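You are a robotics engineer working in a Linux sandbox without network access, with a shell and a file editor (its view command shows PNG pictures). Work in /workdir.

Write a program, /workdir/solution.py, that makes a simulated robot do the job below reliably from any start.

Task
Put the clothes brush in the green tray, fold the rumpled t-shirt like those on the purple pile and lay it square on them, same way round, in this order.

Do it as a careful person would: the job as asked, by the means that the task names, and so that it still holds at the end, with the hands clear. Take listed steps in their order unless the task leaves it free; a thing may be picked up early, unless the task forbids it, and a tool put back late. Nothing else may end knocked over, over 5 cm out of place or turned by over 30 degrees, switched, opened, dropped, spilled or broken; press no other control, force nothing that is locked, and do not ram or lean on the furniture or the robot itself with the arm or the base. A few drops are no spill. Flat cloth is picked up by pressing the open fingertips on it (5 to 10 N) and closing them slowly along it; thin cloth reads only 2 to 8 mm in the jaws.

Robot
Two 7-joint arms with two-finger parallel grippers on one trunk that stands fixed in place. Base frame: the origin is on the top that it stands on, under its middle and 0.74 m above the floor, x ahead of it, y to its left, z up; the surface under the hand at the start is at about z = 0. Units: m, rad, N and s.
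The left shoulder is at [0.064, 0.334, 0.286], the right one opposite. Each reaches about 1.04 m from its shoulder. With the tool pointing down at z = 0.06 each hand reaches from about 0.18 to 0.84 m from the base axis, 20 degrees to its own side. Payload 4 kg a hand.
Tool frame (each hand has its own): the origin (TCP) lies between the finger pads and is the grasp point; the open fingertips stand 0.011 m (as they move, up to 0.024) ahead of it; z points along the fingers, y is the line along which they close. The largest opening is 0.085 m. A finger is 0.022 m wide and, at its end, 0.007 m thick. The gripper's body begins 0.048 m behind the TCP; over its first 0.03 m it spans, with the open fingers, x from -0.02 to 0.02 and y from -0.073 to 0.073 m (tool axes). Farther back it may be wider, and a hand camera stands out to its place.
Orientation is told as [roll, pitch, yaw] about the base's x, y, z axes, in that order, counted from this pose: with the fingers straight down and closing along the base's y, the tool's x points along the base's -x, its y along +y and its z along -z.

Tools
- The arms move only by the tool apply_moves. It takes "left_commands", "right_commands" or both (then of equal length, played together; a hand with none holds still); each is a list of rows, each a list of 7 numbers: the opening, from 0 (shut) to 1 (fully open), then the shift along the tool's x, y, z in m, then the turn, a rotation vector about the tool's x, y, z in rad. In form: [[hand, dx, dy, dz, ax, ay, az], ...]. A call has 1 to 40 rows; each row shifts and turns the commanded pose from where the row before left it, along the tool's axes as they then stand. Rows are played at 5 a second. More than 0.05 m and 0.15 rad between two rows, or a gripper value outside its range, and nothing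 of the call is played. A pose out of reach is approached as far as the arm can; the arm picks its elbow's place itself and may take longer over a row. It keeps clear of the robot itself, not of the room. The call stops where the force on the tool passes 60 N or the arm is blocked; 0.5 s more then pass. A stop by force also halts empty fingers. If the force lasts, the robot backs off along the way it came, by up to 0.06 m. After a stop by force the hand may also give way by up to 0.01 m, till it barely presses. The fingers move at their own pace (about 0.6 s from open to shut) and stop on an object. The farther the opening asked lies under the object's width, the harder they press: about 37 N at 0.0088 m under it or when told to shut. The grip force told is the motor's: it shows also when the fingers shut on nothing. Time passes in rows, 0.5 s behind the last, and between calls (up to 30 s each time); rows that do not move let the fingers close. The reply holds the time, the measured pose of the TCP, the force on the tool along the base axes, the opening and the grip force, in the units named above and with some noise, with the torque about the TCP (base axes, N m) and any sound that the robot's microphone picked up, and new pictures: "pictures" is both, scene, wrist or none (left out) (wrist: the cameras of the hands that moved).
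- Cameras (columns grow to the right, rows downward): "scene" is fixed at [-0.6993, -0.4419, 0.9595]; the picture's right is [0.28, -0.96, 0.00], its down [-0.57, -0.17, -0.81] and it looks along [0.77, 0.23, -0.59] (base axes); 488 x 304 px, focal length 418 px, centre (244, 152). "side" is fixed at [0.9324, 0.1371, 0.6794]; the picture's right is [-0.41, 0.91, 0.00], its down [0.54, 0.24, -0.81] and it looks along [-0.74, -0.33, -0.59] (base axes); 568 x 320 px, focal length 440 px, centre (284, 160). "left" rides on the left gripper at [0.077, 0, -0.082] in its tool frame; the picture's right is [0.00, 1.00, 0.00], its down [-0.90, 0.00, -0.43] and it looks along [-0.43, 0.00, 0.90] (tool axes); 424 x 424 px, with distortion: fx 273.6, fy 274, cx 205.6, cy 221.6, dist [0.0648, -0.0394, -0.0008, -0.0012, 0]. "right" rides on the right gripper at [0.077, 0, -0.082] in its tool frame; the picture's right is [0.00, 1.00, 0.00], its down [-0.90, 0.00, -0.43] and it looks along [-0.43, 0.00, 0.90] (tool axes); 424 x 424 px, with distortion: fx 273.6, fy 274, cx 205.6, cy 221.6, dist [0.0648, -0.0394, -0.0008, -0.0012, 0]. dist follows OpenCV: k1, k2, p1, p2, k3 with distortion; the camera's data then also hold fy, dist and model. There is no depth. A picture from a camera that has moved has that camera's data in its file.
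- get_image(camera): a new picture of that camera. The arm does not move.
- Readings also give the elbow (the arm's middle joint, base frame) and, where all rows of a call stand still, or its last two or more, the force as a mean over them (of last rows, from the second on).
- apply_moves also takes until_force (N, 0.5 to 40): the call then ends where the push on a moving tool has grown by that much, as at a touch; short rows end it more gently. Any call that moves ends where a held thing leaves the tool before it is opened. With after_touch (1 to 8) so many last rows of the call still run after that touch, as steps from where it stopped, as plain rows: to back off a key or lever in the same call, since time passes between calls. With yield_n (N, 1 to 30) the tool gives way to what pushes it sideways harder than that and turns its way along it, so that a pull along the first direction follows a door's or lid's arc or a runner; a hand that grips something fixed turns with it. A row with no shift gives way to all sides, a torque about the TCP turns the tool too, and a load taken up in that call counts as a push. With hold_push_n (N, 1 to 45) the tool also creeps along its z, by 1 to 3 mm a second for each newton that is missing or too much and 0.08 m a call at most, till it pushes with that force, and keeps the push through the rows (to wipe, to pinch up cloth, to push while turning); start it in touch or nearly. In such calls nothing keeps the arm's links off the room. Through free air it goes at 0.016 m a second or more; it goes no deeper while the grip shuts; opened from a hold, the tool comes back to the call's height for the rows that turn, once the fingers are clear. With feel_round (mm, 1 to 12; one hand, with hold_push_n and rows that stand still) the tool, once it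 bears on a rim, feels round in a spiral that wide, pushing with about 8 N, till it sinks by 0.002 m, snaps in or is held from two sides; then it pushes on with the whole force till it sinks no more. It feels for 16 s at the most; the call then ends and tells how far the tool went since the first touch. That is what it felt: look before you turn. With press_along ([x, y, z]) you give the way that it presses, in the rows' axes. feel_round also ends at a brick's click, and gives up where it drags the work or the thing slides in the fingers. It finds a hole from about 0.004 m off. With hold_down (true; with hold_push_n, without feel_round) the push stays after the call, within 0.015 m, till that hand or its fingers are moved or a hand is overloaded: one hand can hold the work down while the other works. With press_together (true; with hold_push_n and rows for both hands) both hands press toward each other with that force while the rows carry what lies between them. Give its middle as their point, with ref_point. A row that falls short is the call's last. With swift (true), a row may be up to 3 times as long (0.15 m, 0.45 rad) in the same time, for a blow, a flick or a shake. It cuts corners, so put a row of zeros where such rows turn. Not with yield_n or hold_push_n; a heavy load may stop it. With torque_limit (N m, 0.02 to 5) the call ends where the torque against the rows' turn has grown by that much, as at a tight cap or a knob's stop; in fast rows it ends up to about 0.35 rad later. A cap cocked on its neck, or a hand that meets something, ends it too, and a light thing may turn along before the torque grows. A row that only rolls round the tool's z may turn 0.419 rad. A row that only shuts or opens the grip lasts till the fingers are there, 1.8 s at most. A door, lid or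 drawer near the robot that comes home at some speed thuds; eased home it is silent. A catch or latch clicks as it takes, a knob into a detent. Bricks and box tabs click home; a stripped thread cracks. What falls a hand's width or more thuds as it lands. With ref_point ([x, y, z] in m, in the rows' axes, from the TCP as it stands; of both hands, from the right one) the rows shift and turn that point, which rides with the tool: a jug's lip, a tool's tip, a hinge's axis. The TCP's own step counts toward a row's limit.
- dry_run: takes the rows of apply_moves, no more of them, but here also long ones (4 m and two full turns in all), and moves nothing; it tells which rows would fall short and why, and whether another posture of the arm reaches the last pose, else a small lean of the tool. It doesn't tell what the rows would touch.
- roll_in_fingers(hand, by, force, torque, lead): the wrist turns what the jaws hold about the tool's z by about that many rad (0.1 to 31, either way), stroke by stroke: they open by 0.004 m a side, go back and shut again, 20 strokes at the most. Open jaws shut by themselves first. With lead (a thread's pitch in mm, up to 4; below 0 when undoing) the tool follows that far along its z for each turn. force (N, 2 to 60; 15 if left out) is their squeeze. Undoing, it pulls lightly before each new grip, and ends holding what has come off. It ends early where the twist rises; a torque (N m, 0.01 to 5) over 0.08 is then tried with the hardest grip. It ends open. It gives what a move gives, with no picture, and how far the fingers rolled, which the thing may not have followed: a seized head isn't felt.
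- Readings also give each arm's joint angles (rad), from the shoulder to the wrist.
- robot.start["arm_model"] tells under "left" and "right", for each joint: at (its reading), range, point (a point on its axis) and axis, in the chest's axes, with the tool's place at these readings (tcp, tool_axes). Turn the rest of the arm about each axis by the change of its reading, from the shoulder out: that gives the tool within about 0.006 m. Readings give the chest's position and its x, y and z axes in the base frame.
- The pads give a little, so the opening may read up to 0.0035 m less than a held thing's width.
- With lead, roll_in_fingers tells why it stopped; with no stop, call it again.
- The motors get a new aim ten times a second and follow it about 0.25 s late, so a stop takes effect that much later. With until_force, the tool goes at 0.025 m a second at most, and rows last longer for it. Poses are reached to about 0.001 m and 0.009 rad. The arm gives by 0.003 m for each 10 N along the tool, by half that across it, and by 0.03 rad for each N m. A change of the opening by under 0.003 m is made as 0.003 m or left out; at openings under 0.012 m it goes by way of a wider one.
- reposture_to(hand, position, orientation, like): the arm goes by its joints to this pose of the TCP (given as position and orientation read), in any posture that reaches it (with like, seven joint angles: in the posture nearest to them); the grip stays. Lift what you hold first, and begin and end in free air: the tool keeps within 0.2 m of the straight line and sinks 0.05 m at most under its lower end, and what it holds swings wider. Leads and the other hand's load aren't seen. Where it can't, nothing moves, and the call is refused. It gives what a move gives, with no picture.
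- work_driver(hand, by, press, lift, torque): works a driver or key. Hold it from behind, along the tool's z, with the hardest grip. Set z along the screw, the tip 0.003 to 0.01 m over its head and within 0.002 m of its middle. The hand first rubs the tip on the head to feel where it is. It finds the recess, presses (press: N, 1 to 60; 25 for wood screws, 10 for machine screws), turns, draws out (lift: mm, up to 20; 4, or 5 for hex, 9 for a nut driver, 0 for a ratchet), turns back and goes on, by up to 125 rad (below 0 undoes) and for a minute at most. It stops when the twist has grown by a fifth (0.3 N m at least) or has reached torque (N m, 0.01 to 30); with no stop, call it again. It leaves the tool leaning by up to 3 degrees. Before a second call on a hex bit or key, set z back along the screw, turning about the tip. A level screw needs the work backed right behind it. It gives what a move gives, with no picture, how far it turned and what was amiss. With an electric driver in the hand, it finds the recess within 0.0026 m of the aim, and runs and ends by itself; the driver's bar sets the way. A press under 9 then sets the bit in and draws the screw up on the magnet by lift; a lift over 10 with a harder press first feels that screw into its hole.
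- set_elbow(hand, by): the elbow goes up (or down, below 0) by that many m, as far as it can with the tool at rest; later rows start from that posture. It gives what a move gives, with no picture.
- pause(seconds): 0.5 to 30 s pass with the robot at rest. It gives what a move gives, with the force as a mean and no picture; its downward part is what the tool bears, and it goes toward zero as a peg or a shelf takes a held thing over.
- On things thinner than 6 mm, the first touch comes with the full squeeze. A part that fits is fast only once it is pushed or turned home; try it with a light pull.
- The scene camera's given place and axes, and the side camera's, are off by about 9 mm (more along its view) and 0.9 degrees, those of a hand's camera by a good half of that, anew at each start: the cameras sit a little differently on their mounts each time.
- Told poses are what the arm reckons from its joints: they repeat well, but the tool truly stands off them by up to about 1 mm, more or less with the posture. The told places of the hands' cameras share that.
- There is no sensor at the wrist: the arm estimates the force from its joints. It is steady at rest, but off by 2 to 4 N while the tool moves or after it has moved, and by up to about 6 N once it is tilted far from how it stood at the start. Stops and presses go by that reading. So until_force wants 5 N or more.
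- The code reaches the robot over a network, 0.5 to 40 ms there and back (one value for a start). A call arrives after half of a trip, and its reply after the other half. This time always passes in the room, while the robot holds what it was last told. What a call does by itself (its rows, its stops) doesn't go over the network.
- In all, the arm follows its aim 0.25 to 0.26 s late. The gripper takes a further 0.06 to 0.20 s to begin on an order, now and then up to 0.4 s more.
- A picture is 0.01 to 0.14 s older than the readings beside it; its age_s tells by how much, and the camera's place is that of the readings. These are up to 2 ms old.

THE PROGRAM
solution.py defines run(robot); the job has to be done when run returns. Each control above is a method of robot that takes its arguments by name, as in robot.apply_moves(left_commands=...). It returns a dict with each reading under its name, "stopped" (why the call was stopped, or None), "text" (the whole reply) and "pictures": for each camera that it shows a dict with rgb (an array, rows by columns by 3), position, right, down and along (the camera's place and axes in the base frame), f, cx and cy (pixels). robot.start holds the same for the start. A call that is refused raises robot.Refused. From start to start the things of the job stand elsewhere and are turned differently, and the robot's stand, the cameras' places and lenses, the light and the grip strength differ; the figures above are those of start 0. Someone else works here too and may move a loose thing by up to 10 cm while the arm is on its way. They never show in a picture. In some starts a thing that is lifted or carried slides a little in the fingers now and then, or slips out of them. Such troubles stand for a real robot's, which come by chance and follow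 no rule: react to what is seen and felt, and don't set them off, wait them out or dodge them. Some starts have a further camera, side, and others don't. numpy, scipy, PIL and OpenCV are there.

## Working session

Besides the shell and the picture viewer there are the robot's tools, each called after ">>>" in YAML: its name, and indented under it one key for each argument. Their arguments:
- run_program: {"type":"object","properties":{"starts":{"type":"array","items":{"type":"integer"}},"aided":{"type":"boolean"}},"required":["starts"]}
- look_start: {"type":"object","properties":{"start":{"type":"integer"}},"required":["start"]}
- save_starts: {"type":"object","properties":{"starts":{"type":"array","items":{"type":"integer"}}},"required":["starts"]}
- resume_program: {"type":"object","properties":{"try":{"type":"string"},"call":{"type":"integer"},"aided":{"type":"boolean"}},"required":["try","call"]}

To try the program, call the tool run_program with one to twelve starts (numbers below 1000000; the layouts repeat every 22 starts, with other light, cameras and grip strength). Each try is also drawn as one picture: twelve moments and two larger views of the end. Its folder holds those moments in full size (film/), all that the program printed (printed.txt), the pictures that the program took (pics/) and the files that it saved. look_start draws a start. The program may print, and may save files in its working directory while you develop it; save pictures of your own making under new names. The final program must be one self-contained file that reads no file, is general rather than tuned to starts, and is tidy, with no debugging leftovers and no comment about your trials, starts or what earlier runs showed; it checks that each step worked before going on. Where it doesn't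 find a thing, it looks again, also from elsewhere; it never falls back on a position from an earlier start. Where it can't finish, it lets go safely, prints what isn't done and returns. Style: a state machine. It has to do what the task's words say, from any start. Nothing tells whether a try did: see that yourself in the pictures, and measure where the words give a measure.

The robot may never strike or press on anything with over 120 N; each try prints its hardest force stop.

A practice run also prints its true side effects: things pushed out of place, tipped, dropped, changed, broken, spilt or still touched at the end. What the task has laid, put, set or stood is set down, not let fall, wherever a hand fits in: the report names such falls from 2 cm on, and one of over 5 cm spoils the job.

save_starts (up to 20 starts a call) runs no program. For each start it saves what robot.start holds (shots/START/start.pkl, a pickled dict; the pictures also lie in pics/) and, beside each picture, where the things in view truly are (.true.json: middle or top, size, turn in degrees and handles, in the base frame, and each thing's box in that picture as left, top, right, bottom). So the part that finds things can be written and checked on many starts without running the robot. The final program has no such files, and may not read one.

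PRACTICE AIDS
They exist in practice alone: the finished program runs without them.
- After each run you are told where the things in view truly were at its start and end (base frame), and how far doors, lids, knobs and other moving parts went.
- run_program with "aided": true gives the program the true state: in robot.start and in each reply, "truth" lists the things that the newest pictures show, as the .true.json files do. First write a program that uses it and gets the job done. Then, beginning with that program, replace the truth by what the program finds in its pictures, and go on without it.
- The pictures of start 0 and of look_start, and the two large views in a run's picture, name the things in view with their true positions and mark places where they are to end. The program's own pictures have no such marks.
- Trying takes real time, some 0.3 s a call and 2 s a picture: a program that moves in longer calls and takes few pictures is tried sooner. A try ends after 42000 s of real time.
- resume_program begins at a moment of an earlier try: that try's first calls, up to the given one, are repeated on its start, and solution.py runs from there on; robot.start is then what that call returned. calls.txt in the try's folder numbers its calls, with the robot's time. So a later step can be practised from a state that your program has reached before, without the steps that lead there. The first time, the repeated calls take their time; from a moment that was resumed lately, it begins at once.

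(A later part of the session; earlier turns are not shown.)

View /workdir/runs/041_start245/film.png

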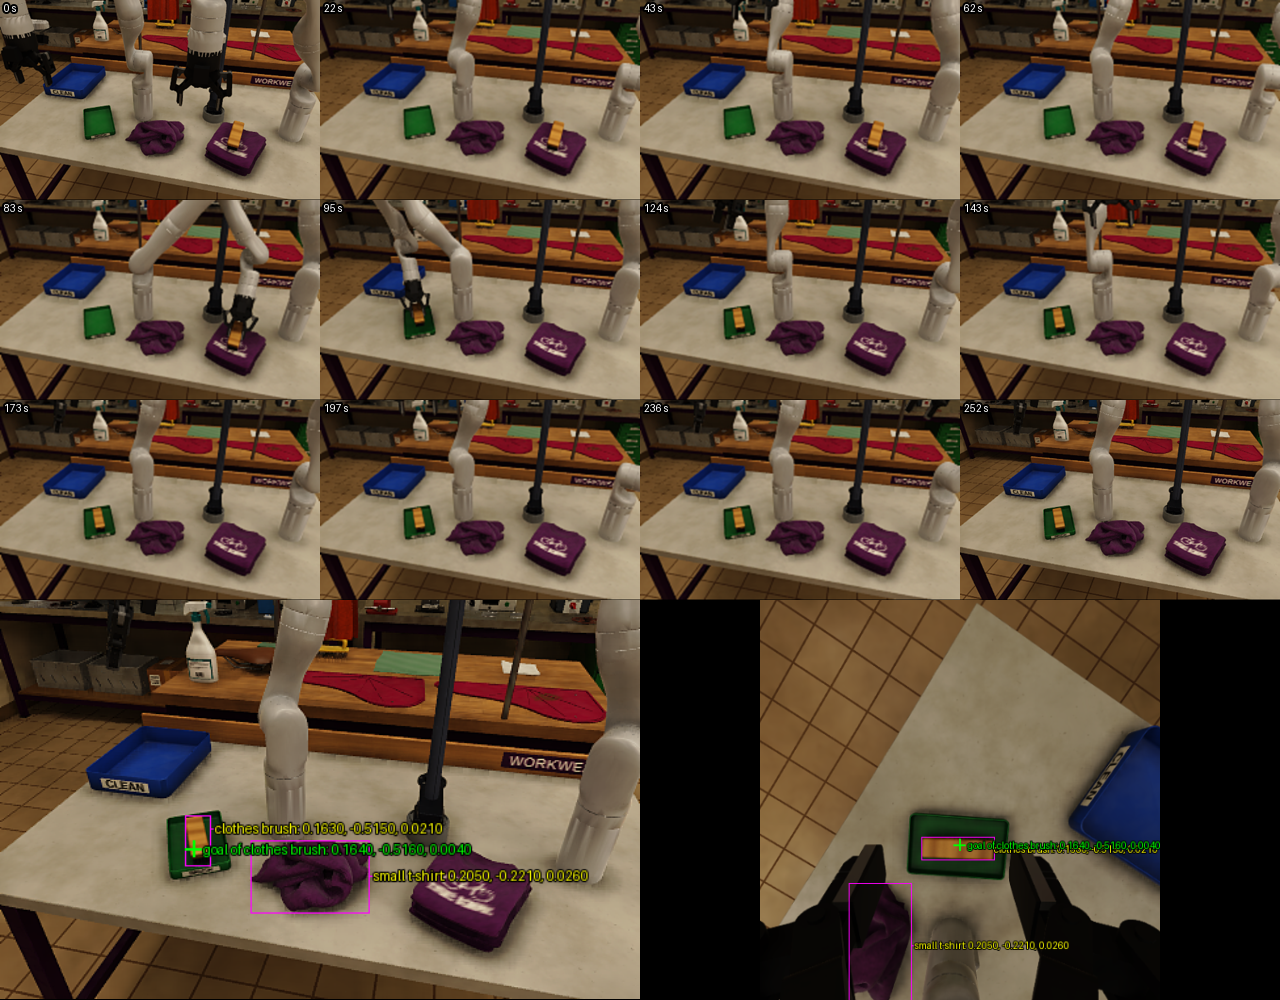

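```bash
cd /workdir && cat dev/src/50_plans.py
```

```text
# ----------------------------------------------------------------------------- planning the folds

# The shirt lies face up. Each fold is made by pinching up its crease, so that the flap hangs, and by setting the
# crease down again with the flap beneath. The first side fold also takes the shirt to where it can be stacked
# from, and the cross fold is set down on the pile.
LAY_HEIGHT = 0.012  # of the fingertips, where they let go
TUCK = [(0.155, 0.14), (0.004, LAY_HEIGHT)]  # how a crease is set down: distance behind its place, and height
TAUT = 0.008  # a crease is stretched by so much
CHEST, CHEST_SPAN = 0.224, 0.104  # from the collar to the cross fold, and between the two pinches on it
TOE_IN = 0.3  # these pinches are tipped towards each other, or the hanging side folds would flare
OVERHANG = 0.03  # the folded shirt first hangs so far over the pile's edge, and is then drawn up
HARDEST_FOLD = 20.0  # a plan that costs more is not worth trying


def plan_second_fold(site, foot, yoke, side):
    """Fold a side under where the shirt lies."""
    up = unit(yoke - foot)
    outward = side * up / 1j
    inward, height, taut = through([(0, ON_CLOTH, 0)] + [(*key, TAUT / 2) for key in TUCK], [4, 4]).T
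    tracks = [np.column_stack([xyz(point - inward * outward + taut * away, height), np.angle(outward) + 0 * height])
              for point, away in ((foot, -up), (yoke, up))]
    return cheapest(make_plan(site, dict(zip(hands, tracks)), neat=True) for hands in (HANDS, HANDS[::-1]))


def plan_stack(site, start, up, skew=0.0):
    """Lift the strip by its cross fold, carry it to the pile's collar end, and draw it on to the pile.

    The path makes up for the `skew` with which the shirt is expected to land.
    """
    along, hang = site.pile.along * np.exp(-1j * skew), CHEST - 0.02
    end = site.pile.centre - site.pile.along * (PILE_LENGTH / 2 - 0.028)  # the cross fold rolls out when it is let go
    top, brink, low = PILE_HEIGHT + hang + 0.03, PILE_HEIGHT + hang - OVERHANG, PILE_HEIGHT + 0.022
    keys = [(start, ON_CLOTH / 2), (start, 0.7 * hang), (start, top), (end + (hang + 0.035) * along, top),
            (end + (hang + 0.035) * along, brink + 0.005), (end + (hang - 0.02) * along, brink),
            (end + 0.015 * along, low + 0.006), (end, low)]
    best = Plan()
    for way in (1, -1):
        first, last = np.angle(way * up), np.angle(way * along)
        early = np.clip(last - first, -0.55, 0.55)
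        angles = [first, first + early / 2, first + early] + [last] * 5
        x, y, height, angle = through([(point.real, point.imag, z, turn) for (point, z), turn in zip(keys, angles)],
                                      [2, 2, 6, 1, 1, 4, 1]).T
        across = 0.5j * (CHEST_SPAN + TAUT / 2 * (height > ON_CLOTH)) * np.exp(1j * angle)
        tracks = {hand: np.column_stack([xyz(x + 1j * y + SIDE[hand] * across, height), angle]) for hand in HANDS}
        for toe_in, cost in ((TOE_IN, 0.0), (TOE_IN / 3, 4.0)):
            if cost + 2 < best.cost:
                best = cheapest([best, make_plan(site, tracks, neat=True, cost=cost, sweep=0, toe_in=toe_in)])
    return best


def plan_pats(site):
    """Touch the stacked shirt with one hand's open fingers: on its sleeves, its middle and its cross fold."""
    pile = site.pile
    spots = xyz(pile.centre + pile.along * np.array([0.04, 0.012, -0.09]), PILE_HEIGHT + 0.006)
    track = np.column_stack([spots, np.full(len(spots), np.angle(1j * pile.along))])
    return cheapest(make_plan(site, {hand: track}, neat=True, sweep=0) for hand in HANDS)


# ----------------------------------------------------------------------------- planning where to lay the shirt

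DRAG = 0.055  # cloth that is laid down is pulled this much farther, to smooth it
LIFT_ROWS = 5


def crowding(left, right):
    """The cost of the arms' nearness, with the hands above these points."""
    apart = np.minimum(off_segment(left, BASE["right"], right), off_segment(right, BASE["left"], left))
    crossed = ((cross(left - BASE["left"], BASE["right"] - BASE["left"])
                * cross(left - BASE["left"], right - BASE["left"]) < 0)
               & (cross(right - BASE["right"], BASE["left"] - BASE["right"])
                  * cross(right - BASE["right"], left - BASE["right"]) < 0))
    return ramp(apart, 0.22, 0.135) + 9 * crossed


def elbowing(left, right):
    """The same for points so near each other that the tools have to lean apart."""
    middle = (left + right) / 2
    natural = unit(unit(BASE["left"] - middle) - unit(BASE["right"] - middle))
    reach = np.maximum(np.abs(left - BASE["left"]), np.abs(right - BASE["right"]))
    return ramp(reach, 0.6, 0.76) + ramp(dot(natural, unit(left - right)), 0.25, -0.15)


def two_hands(site, left, right, nearness=crowding):
    """A rough cost of the hands working at these points of the table."""
    return at(site.ease["left"], left) + at(site.ease["right"], right) + nearness(left, right)


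def any_two_hands(site, *stops, nearness=crowding):
    """The same for pairs of points in turn, whichever hand takes which."""
    return np.min([np.max([two_hands(site, *pair[::way], nearness) for pair in stops], 0) for way in (1, -1)], 0)


def stretching(left, right):
    """A rough cost of the hands reaching a crease, along which alone their tools can lean."""
    offsets = np.array([left - BASE["left"], right - BASE["right"]]) / unit(left - right)
    return ramp(np.hypot(offsets.imag, np.maximum(np.abs(offsets.real) - 0.27, 0)), 0.66, 0.69).sum(0)


def aloft(site, hand, point):
    """A rough cost of a hand being high above a point."""
    reach = np.abs(point - BASE[hand])
    return (ramp(reach, 0.78, 0.93) + ramp(reach, 0.24, 0.15) + ramp(off_segment(0, BASE[hand], point), 0.2, 0.12)
            + ramp(off_segment(BASE[OTHER[hand]], BASE[hand], point), 0.26, 0.16)
            + ramp(at(site.tall, point), 0.08, 0.05))


def finishing_cost(site, spread, side):
    """A rough cost of folding this side and stacking a shirt whose own points `spread` takes to the table."""
    crease, pile = crease_points(side), site.pile
    pair = np.array([0.5, -0.5]) * CHEST_SPAN
    at_pile = np.array([max(elbowing(*(pile.centre + pile.along * (end + 1j * way * pair))) for end in (-0.09, 0.14))
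                        for way in (1, -1)])
    return (any_two_hands(site, spread(crease), spread(crease - side * TUCK[0][0]))
            + np.min([two_hands(site, *spread(1j * (NECK.imag - CHEST) - way * pair), elbowing) + extra
                      for way, extra in zip((1, -1), at_pile - at_pile.min())], 0))


class Lays:
    """The places where cloth that hangs from the hands could be laid, and what they cost.

    `shape` has points of the laid cloth: x from the right hand to the left one, y behind the hands.
    Cloth that is `folding` hangs from a crease.
    """

    def __init__(self, site, hands, span, shape, folding=False):
        self.site, self.span, self.shape, self.folding = site, span, shape, folding
        self.length = shape.imag.max()
        self.rear = self.length + DRAG + 0.03  # so far behind its place the cloth is let down
        self.end, self.back, side = (values.ravel() for values in np.meshgrid(
            GRID[::4, ::4][site.room[::4, ::4] > 0.02], np.exp(1j * np.arange(40) * np.pi / 20), (1, -1)[:len(hands)]))
        self.line = self.back / (1j * side)
        self.cost = 0.6 * sum(at(site.ease[hand], self.place(SIDE[hand] * span / 2)) for hand in hands)
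        self.keep(self.cost < 3)
        stops = {hand: self.place(SIDE[hand] * span / 2 + 1j * np.linspace(0, self.rear, 7)) for hand in hands}
        for hand in hands:
            skimmed = self.place(SIDE[hand] * span / 2 + 1j * np.linspace(0.015 - SWEEP, DRAG + 0.04, 5))
            self.cost += 0.6 * aloft(site, hand, stops[hand][1:]).max(0)
            self.cost += ramp(at(site.room, skimmed).min(0), 0.05, 0.02)
        if len(hands) == 2:
            self.cost += 0.6 * crowding(**stops)[[0, -1]].sum(0)
        self.keep(self.cost < 4)
        for room, shift, weight, most in ((site.room, 0, 1.0, 0.03), (site.clear, 1j * (DRAG + 0.015), 0.5, 0.07)):
            room = at(room, self.place(shape + shift))
            cramped = ramp(room, 0.035, 0.0)
            self.cost += weight * (0.5 * cramped.max(0) + 3 * cramped.mean(0))
            self.keep(room.min(0) > -most)
        if folding:  # a crease that lands against something is dented
            crease = self.place(np.linspace(-0.6, 0.6, 32) * span - 0.012j)
            self.cost += 2 * ramp(at(site.clear, crease).min(0), 0.02, 0.0)
        self.keep(np.argsort(self.cost)[:30000 if folding else 8000])

    def keep(self, which):
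        self.end, self.back, self.line, self.cost = (values[which] for values in
                                                     (self.end, self.back, self.line, self.cost))

    def place(self, points):
        """Where each lay takes these points of the shape."""
        return self.end + np.multiply.outer(np.real(points), self.line) + np.multiply.outer(np.imag(points), self.back)

    def unlike(self, k):
        """How far each lay is from this one."""
        turned = np.abs(self.back - self.back[k]) + np.abs(self.line - self.line[k])
        return np.abs(self.end - self.end[k]) + 0.15 * turned

    def tracks(self, k, grips, middle):
        """Lift the cloth until it hangs, carry it over, and pull it down along the table."""
        points, low = [grip.point for grip in grips.values()], min(grip.height for grip in grips.values())
        centre, first_line = np.mean(points), points[0] - points[-1]
        start, finish = np.angle(first_line / 1j), np.angle(self.line[k] / 1j)
        top = self.length + 0.07
        # The way down: distance behind the place, height, and the rows that lead there.
        descent = [(self.rear, top, 7), (self.rear - 0.01, self.length + 0.02, 1)]
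        if self.folding:
            span = abs(first_line) + TAUT
            descent += [(DRAG + 0.175, 0.16, 2), (*TUCK[0], 2), (*TUCK[1], 4)]
        else:
            span = self.span
            descent += [(DRAG + 0.09, 0.09, 4), (DRAG + 0.035, 0.035, 2), (0.035, 0.03, 2), (0.015, LAY_HEIGHT, 1)]
        keys = [(centre, low, start, abs(first_line), 1), ((centre + middle) / 2, top + low, start, span, 0)]
        keys += [(self.end[k] + behind * self.back[k], height, finish, span, 0) for behind, height, _ in descent]
        x, y, height, angle, width, twisted = through([(point.real, point.imag, *rest) for point, *rest in keys],
                                                      [LIFT_ROWS] + [rows for _, _, rows in descent]).T
        tracks = {}
        for hand, grip in grips.items():
            point = x + 1j * y + SIDE[hand] * 0.5j * width * np.exp(1j * angle)
            closing = angle if len(grips) == 2 else np.unwrap(np.angle(point - BASE[hand]))
            twist = np.angle((grip.closing / np.exp(1j * closing[0])) ** 2) / 2
            tracks[hand] = np.column_stack([xyz(point, height), closing + twist * (twisted if len(grips) == 2 else 1)])
        return tracks

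    def plan(self, grips, middle, outlook, tries=6):
        """The best plan from these grips, counting the cost of the work to come after each lay."""
        cost, best = self.cost + outlook, Plan()
        for hand, grip in grips.items():
            over = self.place(SIDE[hand] * self.span / 2 + 1j * self.rear)
            cost += 0.3 * aloft(self.site, hand, np.linspace((grip.point + middle) / 2, over, 6)[1:-1]).max(0)
        for _ in range(tries):
            if not len(cost) or cost.min() + 1 > best.cost:
                break
            k = cost.argmin()
            plan = make_plan(self.site, self.tracks(k, grips, middle), self.folding, cost[k])
            best = cheapest([best, replace(plan, lands=self.place(self.shape)[:, k], lay=k)])
            cost[self.unlike(k) < (0.01 if self.folding else 0.12)] = np.inf
        return best


def plan_draw_out(site, middle, grips):
    """Lift the shirt by one of these grips and lay it out as a strip."""
    strip = spaced(np.array([0, 0.08 + 0.2j, 0.06 + 0.38j, 0.52j, -0.06 + 0.38j, -0.08 + 0.2j]), 24)
    best = Plan()
    for hand in HANDS:
        lays = Lays(site, [hand], 0.0, strip)
        outlook = np.mean([any_two_hands(site, lays.place(np.array([0.02j, end]))) for end in (0.42j, 0.5j)], 0)
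        for grip in sorted(grips, key=lambda grip: grip.doubt):
            if aloft(site, hand, grip.point) < 4 and grip.doubt + 1 < best.cost:
                best = cheapest([best, lays.plan({hand: grip}, middle, outlook + grip.doubt, tries=3)])
    return best


def plan_open_strip(site, cloth, ends):
    """Lift a strip by both ends, so that it unrolls, and lay it out."""
    sail = spaced(np.array([0.25, 0.2 + 0.18j, 0.08 + 0.3j, -0.08 + 0.3j, -0.2 + 0.18j, -0.25]), 30)
    lays = Lays(site, HANDS, abs(ends[0].point - ends[1].point) + 0.03, np.append(sail, 0.55 * sail + 0.05j))
    outlook = np.mean([np.minimum(*(extra + any_two_hands(site, lays.place(sided(np.array([end, 0.07 + 0.27j]), side)))
                                    for end, extra in ((0.24, 0), (-0.24, 1)))) for side in (1, -1)], 0)
    return cheapest(lays.plan(dict(zip(HANDS, grips)), cloth.middle, outlook) for grips in (ends, ends[::-1])
                    if two_hands(site, grips[0].point, grips[1].point) < 9)


# The ways to hang the shirt: the left and the right hand's hold, and the chance that it then lies flat.
HANGS = {((left, side), (right, side if left != right else -side)): chance for side in (1, -1)
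         for left, right, chance in (("hem", "hem", 0.7), ("hem", "sleeve", 0.5), ("sleeve", "hem", 0.5),
                                     ("shoulder", "shoulder", 0.3), ("sleeve", "sleeve", 0))}
TURNED_OVER = 0.45  # the share of that chance that is left if the lay also turns the shirt over
# The ways to hang it for the first side fold.
FOLDS = [((left, side), (right, side)) for side in (1, -1) for left, right in (("foot", "yoke"), ("yoke", "foot"))]


class Strategy:
    """Looks several lays ahead, to get the shirt flat and face up, and then to where it can be stacked from."""

    ONE_MORE, HOPELESS, REHEARSALS = 3.0, 40.0, 12

    def __init__(self, site):
        self.site, self.lays = site, {}
        self.rest = {fold: self.rehearse(fold) for fold in FOLDS}  # the cost of the work that follows each lay
        self.gain = {}  # what is saved of it by the chance of the shirt lying flat
        self.retake, self.finish, self.down, self.axis = {}, {}, {}, {}
        for hang in HANGS:
            spread = self.spreader(hang)
            holds = {other: spread(np.array([hold_point(*hold) for hold in other])) for other in (*HANGS, *FOLDS)}
            self.down[hang], self.axis[hang] = self.face_down(spread), spread(np.array([0.03j, MIDDLE]))
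            self.retake[hang] = {other: two_hands(site, *holds[other]) for other in HANGS}
            self.finish[hang] = 99 * self.down[hang] + np.min(
                [two_hands(site, *holds[fold]) + stretching(*holds[fold]) + self.lowest(fold, self.rest[fold])
                 for fold in FOLDS], 0)
        self.weigh()
        self.confirm()

    def has_room(self):
        """Whether there is any place to fold the shirt in and to stack it from."""
        return min(self.lowest(fold, self.rest[fold]) for fold in FOLDS) < self.HOPELESS

    def weigh(self):
        """Work out the costs that follow each lay, from those of finishing after it."""
        best = dict.fromkeys(HANGS, (self.HOPELESS, self.HOPELESS))  # from face down, and from face up
        for _ in range(12):
            for hang, chance in HANGS.items():
                rest = self.ONE_MORE + np.min([self.retake[hang][other] + np.where(self.down[hang], *best[other])
                                               for other in HANGS], 0)
                self.rest[hang], self.gain[hang] = rest, chance * np.maximum(rest - self.finish[hang], 0)
                best[hang] = [self.lowest(hang, rest - share * self.gain[hang]) for share in (TURNED_OVER, 1)]

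    def confirm(self):
        """Plan the first fold from the most promising places, and correct the rough costs by it."""
        tried, nothing = dict.fromkeys(HANGS, 0), np.zeros(GRID.shape, bool)
        for _ in range(3 * self.REHEARSALS):
            costs = {hang: self.lays[self.kind(hang)].cost + self.rest[hang] - self.gain[hang]
                     + 99 * (self.gain[hang] < 0.5) + tried[hang] for hang in HANGS}
            hang = min(HANGS, key=lambda hang: costs[hang].min(initial=np.inf))
            if costs[hang].min(initial=np.inf) > self.HOPELESS:
                return
            k = costs[hang].argmin()
            lie = self.outcome(hang, k)[0]
            plan = self.plan_first_fold(Cloth(drawn(lie.spread(OUTLINE)), nothing, nothing), {1: lie, -1: lie})[1]
            self.learn(lie, plan.cost - 2)
            for other in HANGS:
                tried[other] += 99 * self.likeness(other, lie) ** 4 + 2 * self.likeness(other, lie)

    def likeness(self, hang, lie):
        """Near 1 for the lays of this hang that leave the shirt in this lie."""
        return np.exp(-(np.abs(self.axis[hang] - lie.spread(np.array([[0.03j], [MIDDLE]]))).max(0) / 0.05) ** 2)

    def learn(self, lie, cost):
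        """Note what finishing costs from this lie."""
        for hang in HANGS:
            self.finish[hang] += self.likeness(hang, lie) * np.maximum(min(cost, self.HOPELESS) - self.finish[hang], 0)
        self.weigh()

    @staticmethod
    def kind(hang):
        return hang[0][0], hang[1][0]

    @staticmethod
    def face_down(spread):
        middle, across, up = spread(MIDDLE + np.array([0, 0.01, 0.01j]))
        return cross(across - middle, up - middle) < 0

    def lowest(self, hang, outlook):
        return (self.lays[self.kind(hang)].cost + outlook).min(initial=self.HOPELESS)

    def spreader(self, hang):
        """The function that takes points of the face-up shirt to where each lay of this hang puts them."""
        left, right = (hold_point(*hold) for hold in hang)

        def hanging(own):
            point = (own - (left + right) / 2) / unit(left - right)
            return point.real + 1j * np.abs(point.imag)

        if self.kind(hang) not in self.lays:
            outline = spaced(OUTLINE, 36)
            shape = hanging(np.concatenate([OUTLINE, outline, MIDDLE + 0.55 * (outline[::2] - MIDDLE),
                                            np.linspace(left, right, 6)]))
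            if hang[0][0] == hang[1][0]:
                shape = np.clip(shape.real, -0.195, 0.195) + 1j * shape.imag  # loose sleeves need little room
            self.lays[self.kind(hang)] = Lays(self.site, HANDS, abs(left - right), shape, hang in FOLDS)
        return lambda own: self.lays[self.kind(hang)].place(hanging(own))

    def rehearse(self, fold):
        """Plan what follows the most promising lays of a first fold; return its cost, which is UNFIT for the rest."""
        spread, side = self.spreader(fold), -fold[0][1]
        lays = self.lays[self.kind(fold)]
        foot, yoke, chest, collar = spread(np.array([hold_point("foot", side), hold_point("yoke", side),
                                                     1j * (NECK.imag - CHEST), THROAT]))
        estimate = lays.cost + finishing_cost(self.site, spread, side) + 99 * self.face_down(spread)
        outlook = np.full(len(estimate), UNFIT)
        for _ in range(self.REHEARSALS):
            if estimate.min(initial=UNFIT) > self.HOPELESS / 2 or (outlook < 3).sum() >= 4:
                break
            k = estimate.argmin()
            cost = plan_stack(self.site, chest[k], unit(collar[k] - chest[k])).cost
            if cost < HARDEST_FOLD:
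                outlook[k] = 0.6 * (cost + plan_second_fold(self.site, foot[k], yoke[k], side).cost)
            apart = lays.unlike(k)
            estimate += 4 * min(outlook[k] / 6, 2) * np.exp(-(apart / 0.12) ** 2) + 99 * (apart < 0.05)
        return outlook

    def vary(self, lands):
        """Make it dearer for a first fold to land on these points again, in case the place is what spoils it."""
        for fold in FOLDS:
            lays = self.lays[self.kind(fold)]
            self.rest[fold] += 0.8 * (np.abs(lays.place(lays.shape.mean()) - lands.mean()) < 0.02)

    def plan_first_fold(self, cloth, ready, inset=0.0):
        """Of the {side: lie} that are ready, the side to fold first, and its plan."""
        options = []
        for fold in FOLDS:
            side = fold[0][1]
            if side in ready:
                grips = [cloth.crease_grips(ready[side], side, inset)[name] for name, _ in fold]
                if two_hands(self.site, grips[0].point, grips[1].point) < 12:
                    lays = self.lays[self.kind(fold)]
                    options.append((side, lays.plan(dict(zip(HANDS, grips)), cloth.middle, self.rest[fold], tries=4)))
        return min(options, key=lambda option: option[1].cost, default=(0, Plan()))

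    def plan_hang(self, cloth, lie, face, recent):
        """The next hang and its plan; hangs like the `recent` ones are the less likely to help."""
        options, best = [], (None, Plan())
        for hang in HANGS:
            grips = cloth.hold_grip(lie, *hang), cloth.hold_grip(lie, *hang[::-1])
            repeats = [set(self.kind(hang)) == set(self.kind(other)) for other in recent]
            if all(grips) and abs(grips[0].point - grips[1].point) > 0.08 and sum(repeats[-2:]) < 2:
                mirrored = tuple((name, -side) for name, side in hang)
                opens = lie.falls_open(*(hold_point(*hold) for hold in hang))
                outlook = ((1 + face) / 2 * (self.rest[hang] - opens * self.gain[hang])
                           + (1 - face) / 2 * (self.rest[mirrored] - opens * TURNED_OVER * self.gain[mirrored])
                           + 2 * (not opens) + 0.8 * sum(repeats[-3:]) + sum(repeats[-1:])
                           + 0.5 * two_hands(self.site, grips[0].point, grips[1].point)
                           + grips[0].doubt + grips[1].doubt)
                lays = self.lays[self.kind(hang)]
                options.append(((lays.cost + outlook).min(initial=UNFIT), hang, lays, grips, outlook))
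        for estimate, hang, lays, grips, outlook in sorted(options, key=lambda option: option[0]):
            if estimate + 1 < best[1].cost:
                plan = lays.plan(dict(zip(HANDS, grips)), cloth.middle, outlook)
                best = (hang, plan) if plan.cost < best[1].cost else best
        return best

    def outcome(self, hang, k):
        """The lie that one lay of this hang should leave, and whether it turns the shirt over."""
        low, middle = self.axis[hang][:, k]
        turn = unit(middle - low) / 1j
        return Lie(middle - turn * MIDDLE, turn), self.down[hang][k]
```

```bash
cd /workdir && cat dev/src/45_paths.py; cat tmp/off.py; ls tmp/*.pkl; ls tmp/*.py | tr '\n' ' '
```

```text
# ----------------------------------------------------------------------------- paths for pinching and carrying

TIP = 0.021  # the nearly shut fingertips stand so far ahead of the TCP
HINGE = 0.025  # hanging cloth bends so far beyond the middle of the pinch
ON_CLOTH, HOVER = 0.002, 0.11  # heights of the fingertips
SWEEP = 0.03  # the opened fingers stroke so far on, to flatten the pleat that they held
UNFIT = 50.0
# The twists, and the tilts (splay + i pitch), from which the poses of a path are chosen.
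NEAT_POSES = np.array([0, np.pi]), np.add.outer(np.arange(-8, 9) * 0.13, 1j * np.arange(-4, 5) * 0.2).ravel()
LOOSE_POSES = np.arange(20) * np.pi / 10, np.concatenate(
    [[0]] + [size * np.exp(2j * np.pi * np.arange(count) / count) for size, count in ((0.2, 6), (0.42, 8), (0.66, 8))])


@dataclass
class Plan:
    """Each hand's positions and axes: above its pinch, at it, and so on to the release, the sweep and above that."""
    cost: float = UNFIT
    paths: dict = None
    lands: np.ndarray = None  # points where the cloth will lie
    lay: int = None  # which of the possible lays it is

    def part(self, rows):
        return {hand: (positions[rows], axes[rows]) for hand, (positions, axes) in self.paths.items()}

    def widened(self, by):
        """The same plan with the hands so much farther apart."""
        shift = xyz(unit(flat(self.paths["left"][0] - self.paths["right"][0])) * by / 2, 0)
        return replace(self, paths={hand: (positions + SIDE[hand] * shift, axes)
                                    for hand, (positions, axes) in self.paths.items()})


def cheapest(plans):
    return min([Plan(), *plans], key=lambda plan: plan.cost)


class Ways:
    """The poses that a hand may have at each row of a track, and the best path through them.

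    A row has the fingertips' x, y and z, and the angle along which the jaws should close. The tool may
    twist about the vertical, splay about the line of closing, and pitch about the pinched ridge.
    In `neat` work it only pitches, as the other two turns would wring the cloth.
    On top of that, the pinch is tipped towards each row's `toe` by its length, and the cloth with it.
    """

    def __init__(self, site, hand, track, neat, toe):
        twist, tilt = (values.ravel() for values in np.meshgrid(*(NEAT_POSES if neat else LOOSE_POSES)))
        yaw = track[:, 3:] + np.pi / 2 + twist
        tilt = tilt + (not neat) * easy_lean(hand, flat(track), track[:, 2] + TIP)[:, None] / np.exp(1j * yaw)
        skewed = np.abs(tilt[1].imag) > 0.15
        tilt[1] = tilt[1].real  # both fingertips have to meet the table
        splay = tilt.real
        axes = turn_about(2, yaw) @ turn_about(0, tilt.imag) @ tool_axes(0.0, splay + 0j)
        self.axes = Rotation.from_rotvec(xyz(toe / 1j, 0)).as_matrix()[:, None] @ axes
        self.positions = track[:, None, :3] + TIP / 4 * (axes - 3 * self.axes)[..., 2]
        self.positions[..., 2] += (TIP * np.cos(splay) + FINGER_WIDTH * np.abs(np.sin(splay))) / 2
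        self.positions -= neat * xyz(HINGE * np.sin(tilt.imag) * 1j * np.exp(1j * yaw), 0)
        self.positions[[0, -1]] -= xyz(HOVER * flat(self.axes[[0, -1], ..., 2]), 0)  # it comes and goes lengthwise
        joints, strain = posture(hand, self.positions, self.axes)
        self.balls = np.float32(body(hand, joints, Arms.ELBOW_SLACK))
        gap = site.gap(self.balls)
        weight = np.full((len(track), 1), 1.5 / len(track))
        weight[[1, -3]] = [[1], [0.5]]
        self.cost = (weight * (np.sin(twist) ** 2 + 0.7 * strain + 0.5 * np.abs(tilt) ** 2)
                     + 0.3 * ramp(gap, 0.02, 0.003) + UNFIT * ((strain > 1.3) | (gap < 0)))
        self.cost[1] += 1.5 * splay[1] ** 2 + UNFIT * (np.abs(splay[1]) > 0.95) + neat * UNFIT * skewed
        joints = np.float32(joints)
        squares = (joints ** 2).sum(-1)
        moves = squares[:-1, :, None] + squares[1:, None] - 2 * joints[:-1] @ joints[1:].transpose(0, 2, 1)
        wringing = (np.abs(np.angle(np.exp(1j * (twist[:, None] - twist))))
                    + (1 if neat else 0.2) * np.abs(splay[:-1, :, None] - splay[1:, None]))
        wringing[[0, -1]] *= 0.1
        self.moves = np.float32(0.25 * moves + UNFIT * (moves > 3) + (20 if neat else 0.8) * wringing)
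        self.choose(0 * self.cost)

    def choose(self, extra):
        """Find the cheapest path, with these further costs of the poses."""
        total, came = self.cost[0] + extra[0], []
        for moves, cost in zip(self.moves, (self.cost + extra)[1:]):
            totals = np.float32(total[:, None]) + moves
            came.append(totals.argmin(0))
            total = totals.min(0) + cost
        picks = [total.argmin()]
        for origins in came[::-1]:
            picks.insert(0, origins[picks[0]])
        self.picks = np.arange(len(picks)), np.array(picks)
        self.total = total.min() - extra[self.picks].sum()


def make_plan(site, tracks, neat, cost=0.0, sweep=SWEEP, toe_in=0.0):
    """Paths along {hand: track}, from pinch to release, that keep the arms clear of everything."""
    ways, heading = {}, unit(sum(flat(track[-1] - track[-2]) for track in tracks.values()))
    swept, above = np.array([*xyz(sweep * heading, 0.004), 0]), np.array([0, 0, HOVER, 0])
    tracks = {hand: np.vstack([track[0] + above, track, track[-1] + swept, track[-1] + swept + above])
              for hand, track in tracks.items()}
    for hand, track in tracks.items():
        inward, lifted = unit(flat(tracks.get(OTHER[hand], track) - track)), (np.arange(len(track)) - 1) / 3
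        ways[hand] = Ways(site, hand, track, neat, toe_in * inward * np.clip(lifted, 0, 1))
        if ways[hand].total >= UNFIT:
            return Plan()

    def arm(hand):
        if hand in ways:
            return ways[hand].balls[ways[hand].picks]
        return body(hand, RESTS[hand], Arms.ELBOW_SLACK)[None]

    def nearness(gap):
        return 0.15 * ramp(gap, 0.04, 0.015) + 2 * ramp(gap, 0.018, 0.008)

    for care in (0.1, 0.4, 1.0):
        for hand, way in ways.items():
            gap = gap_between(way.balls, arm(OTHER[hand])[:, None])
            extra = nearness(gap)
            extra[[0, -1]] += 0.3 * ramp(gap[[0, -1]], 0.09, 0.03)
            way.choose(care * extra)
    gap = gap_between(arm("left"), arm("right"))
    cost += sum(way.total for way in ways.values()) + nearness(gap).sum() + UNFIT * (gap.min() < 0.008)
    return Plan(cost, {hand: (way.positions[way.picks], way.axes[way.picks]) for hand, way in ways.items()})


import glob,pickle,json,sys,time
sys.path.insert(0,'/workdir/dev')
from mont import mont
for f in sorted(glob.glob('/workdir/dev/src/[1-5]*.py')): exec(compile(open(f).read(),f,'exec'))
np.set_printoptions(precision=3,suppress=True,linewidth=200)
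def load(s): return pickle.load(open(glob.glob(f'/workdir/runs/00[89]_start{s}/survey.pkl')[0],'rb'))
def truth(s):
    T={}
    for c in('scene','side','left','right'):
        for t in json.load(open(f'/workdir/shots/{s}/pics/000_{c}.true.json'))['things']:
            n=t['name']
            if n.startswith('folded') and t['centre'][2]<0.05: continue
            T.setdefault(n,{}).update(t)
    return T
def toolpose(p):
    y=p['right']; x=-0.902*p['down']-0.431*p['along']; R=np.stack([x,y,np.cross(x,y)],1); return p['position']-R@CAMERA_IN_TOOL,R
def views(s):
    V=load(s); P=[r['pictures'][h] for h,r in V]; white={h:table_colour([p for p,(g,_) in zip(P[:12],V) if g==h]) for h in HANDS}; out=[]
    for i,(h,r) in enumerate(V):
        o=P[i^1] if i<12 else P[0 if h=='right' else 1]
        balls=np.vstack([body(h,posture(h,*toolpose(P[i]))[0])[:9],body(OTHER[h],posture(OTHER[h],*toolpose(o))[0],0.1),MAST_BALLS])
        out.append(View(P[i],balls,0.085,white[h]))
    return out
def px(z): i=(np.asarray(z)-CORNER)/CELL; return np.int32(np.round(np.stack([i.imag,i.real],-1)))
def poly(im,z,col,closed_=True): cv2.polylines(im,[px(z)],closed_,col,1)
def edge(im,m,col): cv2.drawContours(im,cv2.findContours(m.astype('u1'),cv2.RETR_LIST,cv2.CHAIN_APPROX_NONE)[0],-1,col,1)
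def up(im): return np.ascontiguousarray(im[::-1,::-1])
PAL=np.array([(0,0,0),(200,200,200),(90,140,170),(140,30,140),(40,160,40),(0,140,255),(120,60,30)],'u1')
def true_site(s):
    site=Site(); site.__dict__.update(pickle.load(open('/tmp/sites2.pkl','rb'))[s])
    T=truth(s); p=T['folded school t-shirt']; t=T['green tray']; tc=t.get('centre',t.get('top'))
    site.arrange(Box(complex(*p['centre'][:2]),np.exp(1j*np.radians(p['yaw']+90)),.229,.189),Box(complex(*tc[:2]),np.exp(1j*np.radians(t['yaw']+90)),.212,.132)); return site
def cloth_of(f):
    m,e,h,p,t=pickle.load(open(f,'rb')); u=lambda b:np.unpackbits(b)[:GRID.size].reshape(GRID.shape).astype(bool)
    return Cloth(u(m),u(e),u(h))
def state(run,s,n):
    f=(f'/workdir/runs/{run}_start{s}' if run!='m' else f'/workdir/tmp/m_start{s}')+f'/m_{n:02d}.pkl'; p,t=pickle.load(open(f,'rb'))[3:]
    site=true_site(s%22); site.arrange(Box(**p),Box(**t)); return cloth_of(f),site
tmp/T2_a.pkl
tmp/T2_b.pkl
tmp/big.pkl
tmp/cal3_030.pkl
tmp/cal3_031.pkl
tmp/cal_030.pkl
tmp/cal_031.pkl
tmp/close.pkl
tmp/fit_new.pkl
tmp/fit_old.pkl
tmp/kinds.pkl
tmp/maps.pkl
tmp/sites_plain.pkl
tmp/state81.pkl
tmp/all.py tmp/ba.py tmp/big.py tmp/cal.py tmp/cal2.py tmp/cal3.py tmp/cal4.py tmp/cal5.py tmp/cal6.py tmp/col.py tmp/dbg.py tmp/e.py tmp/e1.py tmp/e2.py tmp/e3.py tmp/e4.py tmp/e40.py tmp/e41.py tmp/e42.py tmp/e42b.py tmp/e43.py tmp/e44.py tmp/e5.py tmp/e6.py tmp/ed.py tmp/elb.py tmp/endview.py tmp/gw.py tmp/kin0.py tmp/map0.py tmp/map1.py tmp/map2.py tmp/off.py tmp/ortho.py tmp/pairs.py tmp/sheet.py tmp/sv.py tmp/t_T.py tmp/t_T2.py tmp/t_T3.py tmp/t_T4.py tmp/t_T5.py tmp/t_af.py tmp/t_all.py tmp/t_balls.py tmp/t_cf.py tmp/t_cfit.py tmp/t_ck.py tmp/t_ck2.py tmp/t_ck3.py tmp/t_close.py tmp/t_col.py tmp/t_dec.py tmp/t_f.py tmp/t_fit.py tmp/t_fl.py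 tmp/t_flat.py tmp/t_fw.py tmp/t_h.py tmp/t_hang.py tmp/t_hh.py tmp/t_kin.py tmp/t_kinds.py tmp/t_l3.py tmp/t_land.py tmp/t_lay.py tmp/t_loss.py tmp/t_meas.py tmp/t_neck.py tmp/t_pair.py tmp/t_pile.py tmp/t_pile2.py tmp/t_plan.py tmp/t_pw.py tmp/t_r.py tmp/t_reach.py tmp/t_ready.py tmp/t_rep.py tmp/t_rs.py tmp/t_site.py tmp/t_skew.py tmp/t_skew2.py tmp/t_sp.py tmp/t_span.py tmp/t_sq.py tmp/t_st.py tmp/t_strat.py tmp/t_strat2.py tmp/t_stuck.py tmp/t_tall.py tmp/t_tm.py tmp/t_toe.py tmp/t_tpl.py tmp/t_w2.py tmp/t_wedge.py tmp/t_x2.py tmp/tr33.py tmp/tr41.py tmp/tr42.py tmp/v1.py tmp/v20t.py tmp/variant.py tmp/x.py 
```

```bash
cd /workdir && cat tmp/t_l3.py; grep -n "class Site" -A95 dev/src/30_sight.py; ls /tmp/sites2.pkl
```

```text
exec(open('/workdir/tmp/off.py').read())
ims=[]
for s in (3,14):
    site=true_site(s); im=np.zeros(GRID.shape+(3,),'u1'); im[site.surface]=(170,170,170); im[site.furniture<0]=(40,70,110); im[site.tall<0]=(0,0,90)
    im[site.pile.mask()]=(140,30,140); im[site.tray.mask()]=(40,160,40)
    im=cv2.resize(im,None,fx=2,fy=2,interpolation=cv2.INTER_NEAREST)
    for h,c in(('left',(0,255,0)),('right',(0,128,255))):
        for r in(0.055,0.7,0.85,0.95): cv2.circle(im,(2*px(BASE[h])).tolist(),int(2*r/CELL),c,1)
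    cv2.circle(im,(2*px(0j)).tolist(),int(2*.055/CELL),(255,255,255),1)
    cv2.line(im,(2*px(site.pile.centre)).tolist(),(2*px(site.pile.centre+.15*site.pile.along)).tolist(),(255,255,255),2)
    T=truth(s); t=T['small t-shirt']; cv2.polylines(im,[2*px(np.array([complex(*c[:2]) for c in t['corners']]))],True,(255,0,255),2)
    print(s,site.pile,site.tray,t['centre']); ims.append(up(im)[:,100:1000])
cv2.imwrite('/workdir/tmp/m.png',np.hstack(ims))
291:class Site:
292-    """The table top and what stands on it."""
293-
294-    def __init__(self):
295-        self.surface = np.zeros(GRID.shape, bool)
296-        self.furniture, self.tall = np.zeros(GRID.shape), np.ones(GRID.shape)  # distances from them
297-        self.obstacles = [(self.furniture, FURNITURE_HEIGHT)]
298-        self.pile = self.tray = self.clear = self.room = self.ease = None
299-
300-    def chart(self, views):
301-        """Find the table top, and the furniture on and around it. What stands beyond the table may be tall."""
302-        labels = np.array([view.from_above() for view in views])
303-        seen = (labels != UNSEEN).sum(0)
304-
305-        def mostly(*kinds):
306-            return np.isin(labels, kinds).sum(0) > 0.5 * seen
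307-
308-        things = solid(np.isin(labels, (PURPLE, GREEN)).sum(0) > 0.25 * seen, 0.035)
309-        robot = np.min([np.abs(GRID - point) for point in (0, *BASE.values())], 0) < 0.1
310-        tops = patches(opened(closed(mostly(TABLE) | things | robot, 0.015), 0.03), 0.2)
311-        bare = opened(mostly(TABLE), 0.015) & (tops[0] if tops else False)
312-        if area(bare) < 0.1:
313-            raise Setback("the table was not found")
314-        extent = drawn(hull(GRID[bare]))
315-        self.surface = tops[0] & extent
316-        furniture = opened(~self.surface & ~(mostly(FLOOR, TABLE) & ~extent), 0.008)
317-        own_space = np.min([np.abs(GRID - base) for base in BASE.values()], 0) < 0.42
318-        beyond = (outside(extent) > 0.06) & (outside(opened(furniture & (seen > 0), 0.012)) < 0.1)
319-        self.furniture, self.tall = outside(furniture), outside(beyond & ~own_space)
320-        self.obstacles = [(self.furniture, FURNITURE_HEIGHT), (self.tall, 2.0)]
321-
322-    def within(self, margin=0.03):
323-        return outside(self.surface) < margin
324-
325-    def arrange(self, pile, tray):
326-        """Note where the pile and the tray stand, and so where cloth may lie and hands may work."""
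327-        self.pile, self.tray = pile, tray
328-        off_pile, off_tray, edge = outside(pile.mask(0.006)), outside(tray.mask()), -outside(self.surface)
329-        self.obstacles[2:] = [(off_pile, PILE_HEIGHT), (off_tray, BRUSH_HEIGHT + 0.004)]
330-        self.clear = np.min([self.furniture, off_pile, off_tray,
331-                             *(np.abs(GRID - point) - 0.055 for point in (0, *BASE.values()))], 0)
332-        self.room = np.minimum(self.clear, edge + 0.015)
333-        cramped = (ramp(self.furniture, 0.11, 0.06) + ramp(off_pile, 0.06, 0.025) + ramp(off_tray, 0.05, 0.02)
334-                   + ramp(edge, 0.045, 0.015))
335-        self.ease = {}
336-        for hand, base in BASE.items():
337-            reach = np.abs(GRID - base)
338-            self.ease[hand] = np.minimum(9, cramped + ramp(reach, 0.66, 0.85) + ramp(reach, 0.28, 0.16)
339-                                         + ramp(off_segment(0, base, GRID), 0.18, 0.115)
340-                                         + ramp(off_segment(BASE[OTHER[hand]], base, GRID), 0.2, 0.13))
341-
342-    def gap(self, balls):
343-        """The least room between an arm and the site, the mast or its own fixed column."""
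344-        own = gap_between(balls[..., -len(HAND_BALLS):, :], balls[..., :4, :]) - 0.04
345-        balls = balls[..., 4:, :]
346-        cells, heights = cell(flat(balls)), balls[..., 2]
347-        gaps = np.min([np.hypot(np.maximum(distance[cells], 0), np.maximum(heights - height, 0))
348-                       for distance, height in self.obstacles], 0) - balls[..., 3]
349-        table = (heights - balls[..., 3])[..., :-FINGER_BALLS]
350-        return np.min([gaps.min(-1), table.min(-1), gap_between(balls, MAST_BALLS) - 0.01, own], 0)
351-
352-
/tmp/sites2.pkl
```

```bash
cd /workdir && python3 tmp/t_l3.py
```

```text
3 Box(centre=(0.217+0.092j), along=np.complex128(-0.9205048534524404+0.39073112848927377j), length=0.229, width=0.189) Box(centre=(0.164-0.516j), along=np.complex128(-0.8746197071393959-0.48480962024633695j), length=0.212, width=0.132) [0.205, -0.221, 0.026]
14 Box(centre=(0.515+0.391j), along=np.complex128(-0.4383711467890775+0.8987940462991669j), length=0.229, width=0.189) Box(centre=(0.178-0.1j), along=np.complex128(-0.5735764363510462+0.8191520442889917j), length=0.212, width=0.132) [0.327, 0.144, 0.026]
```

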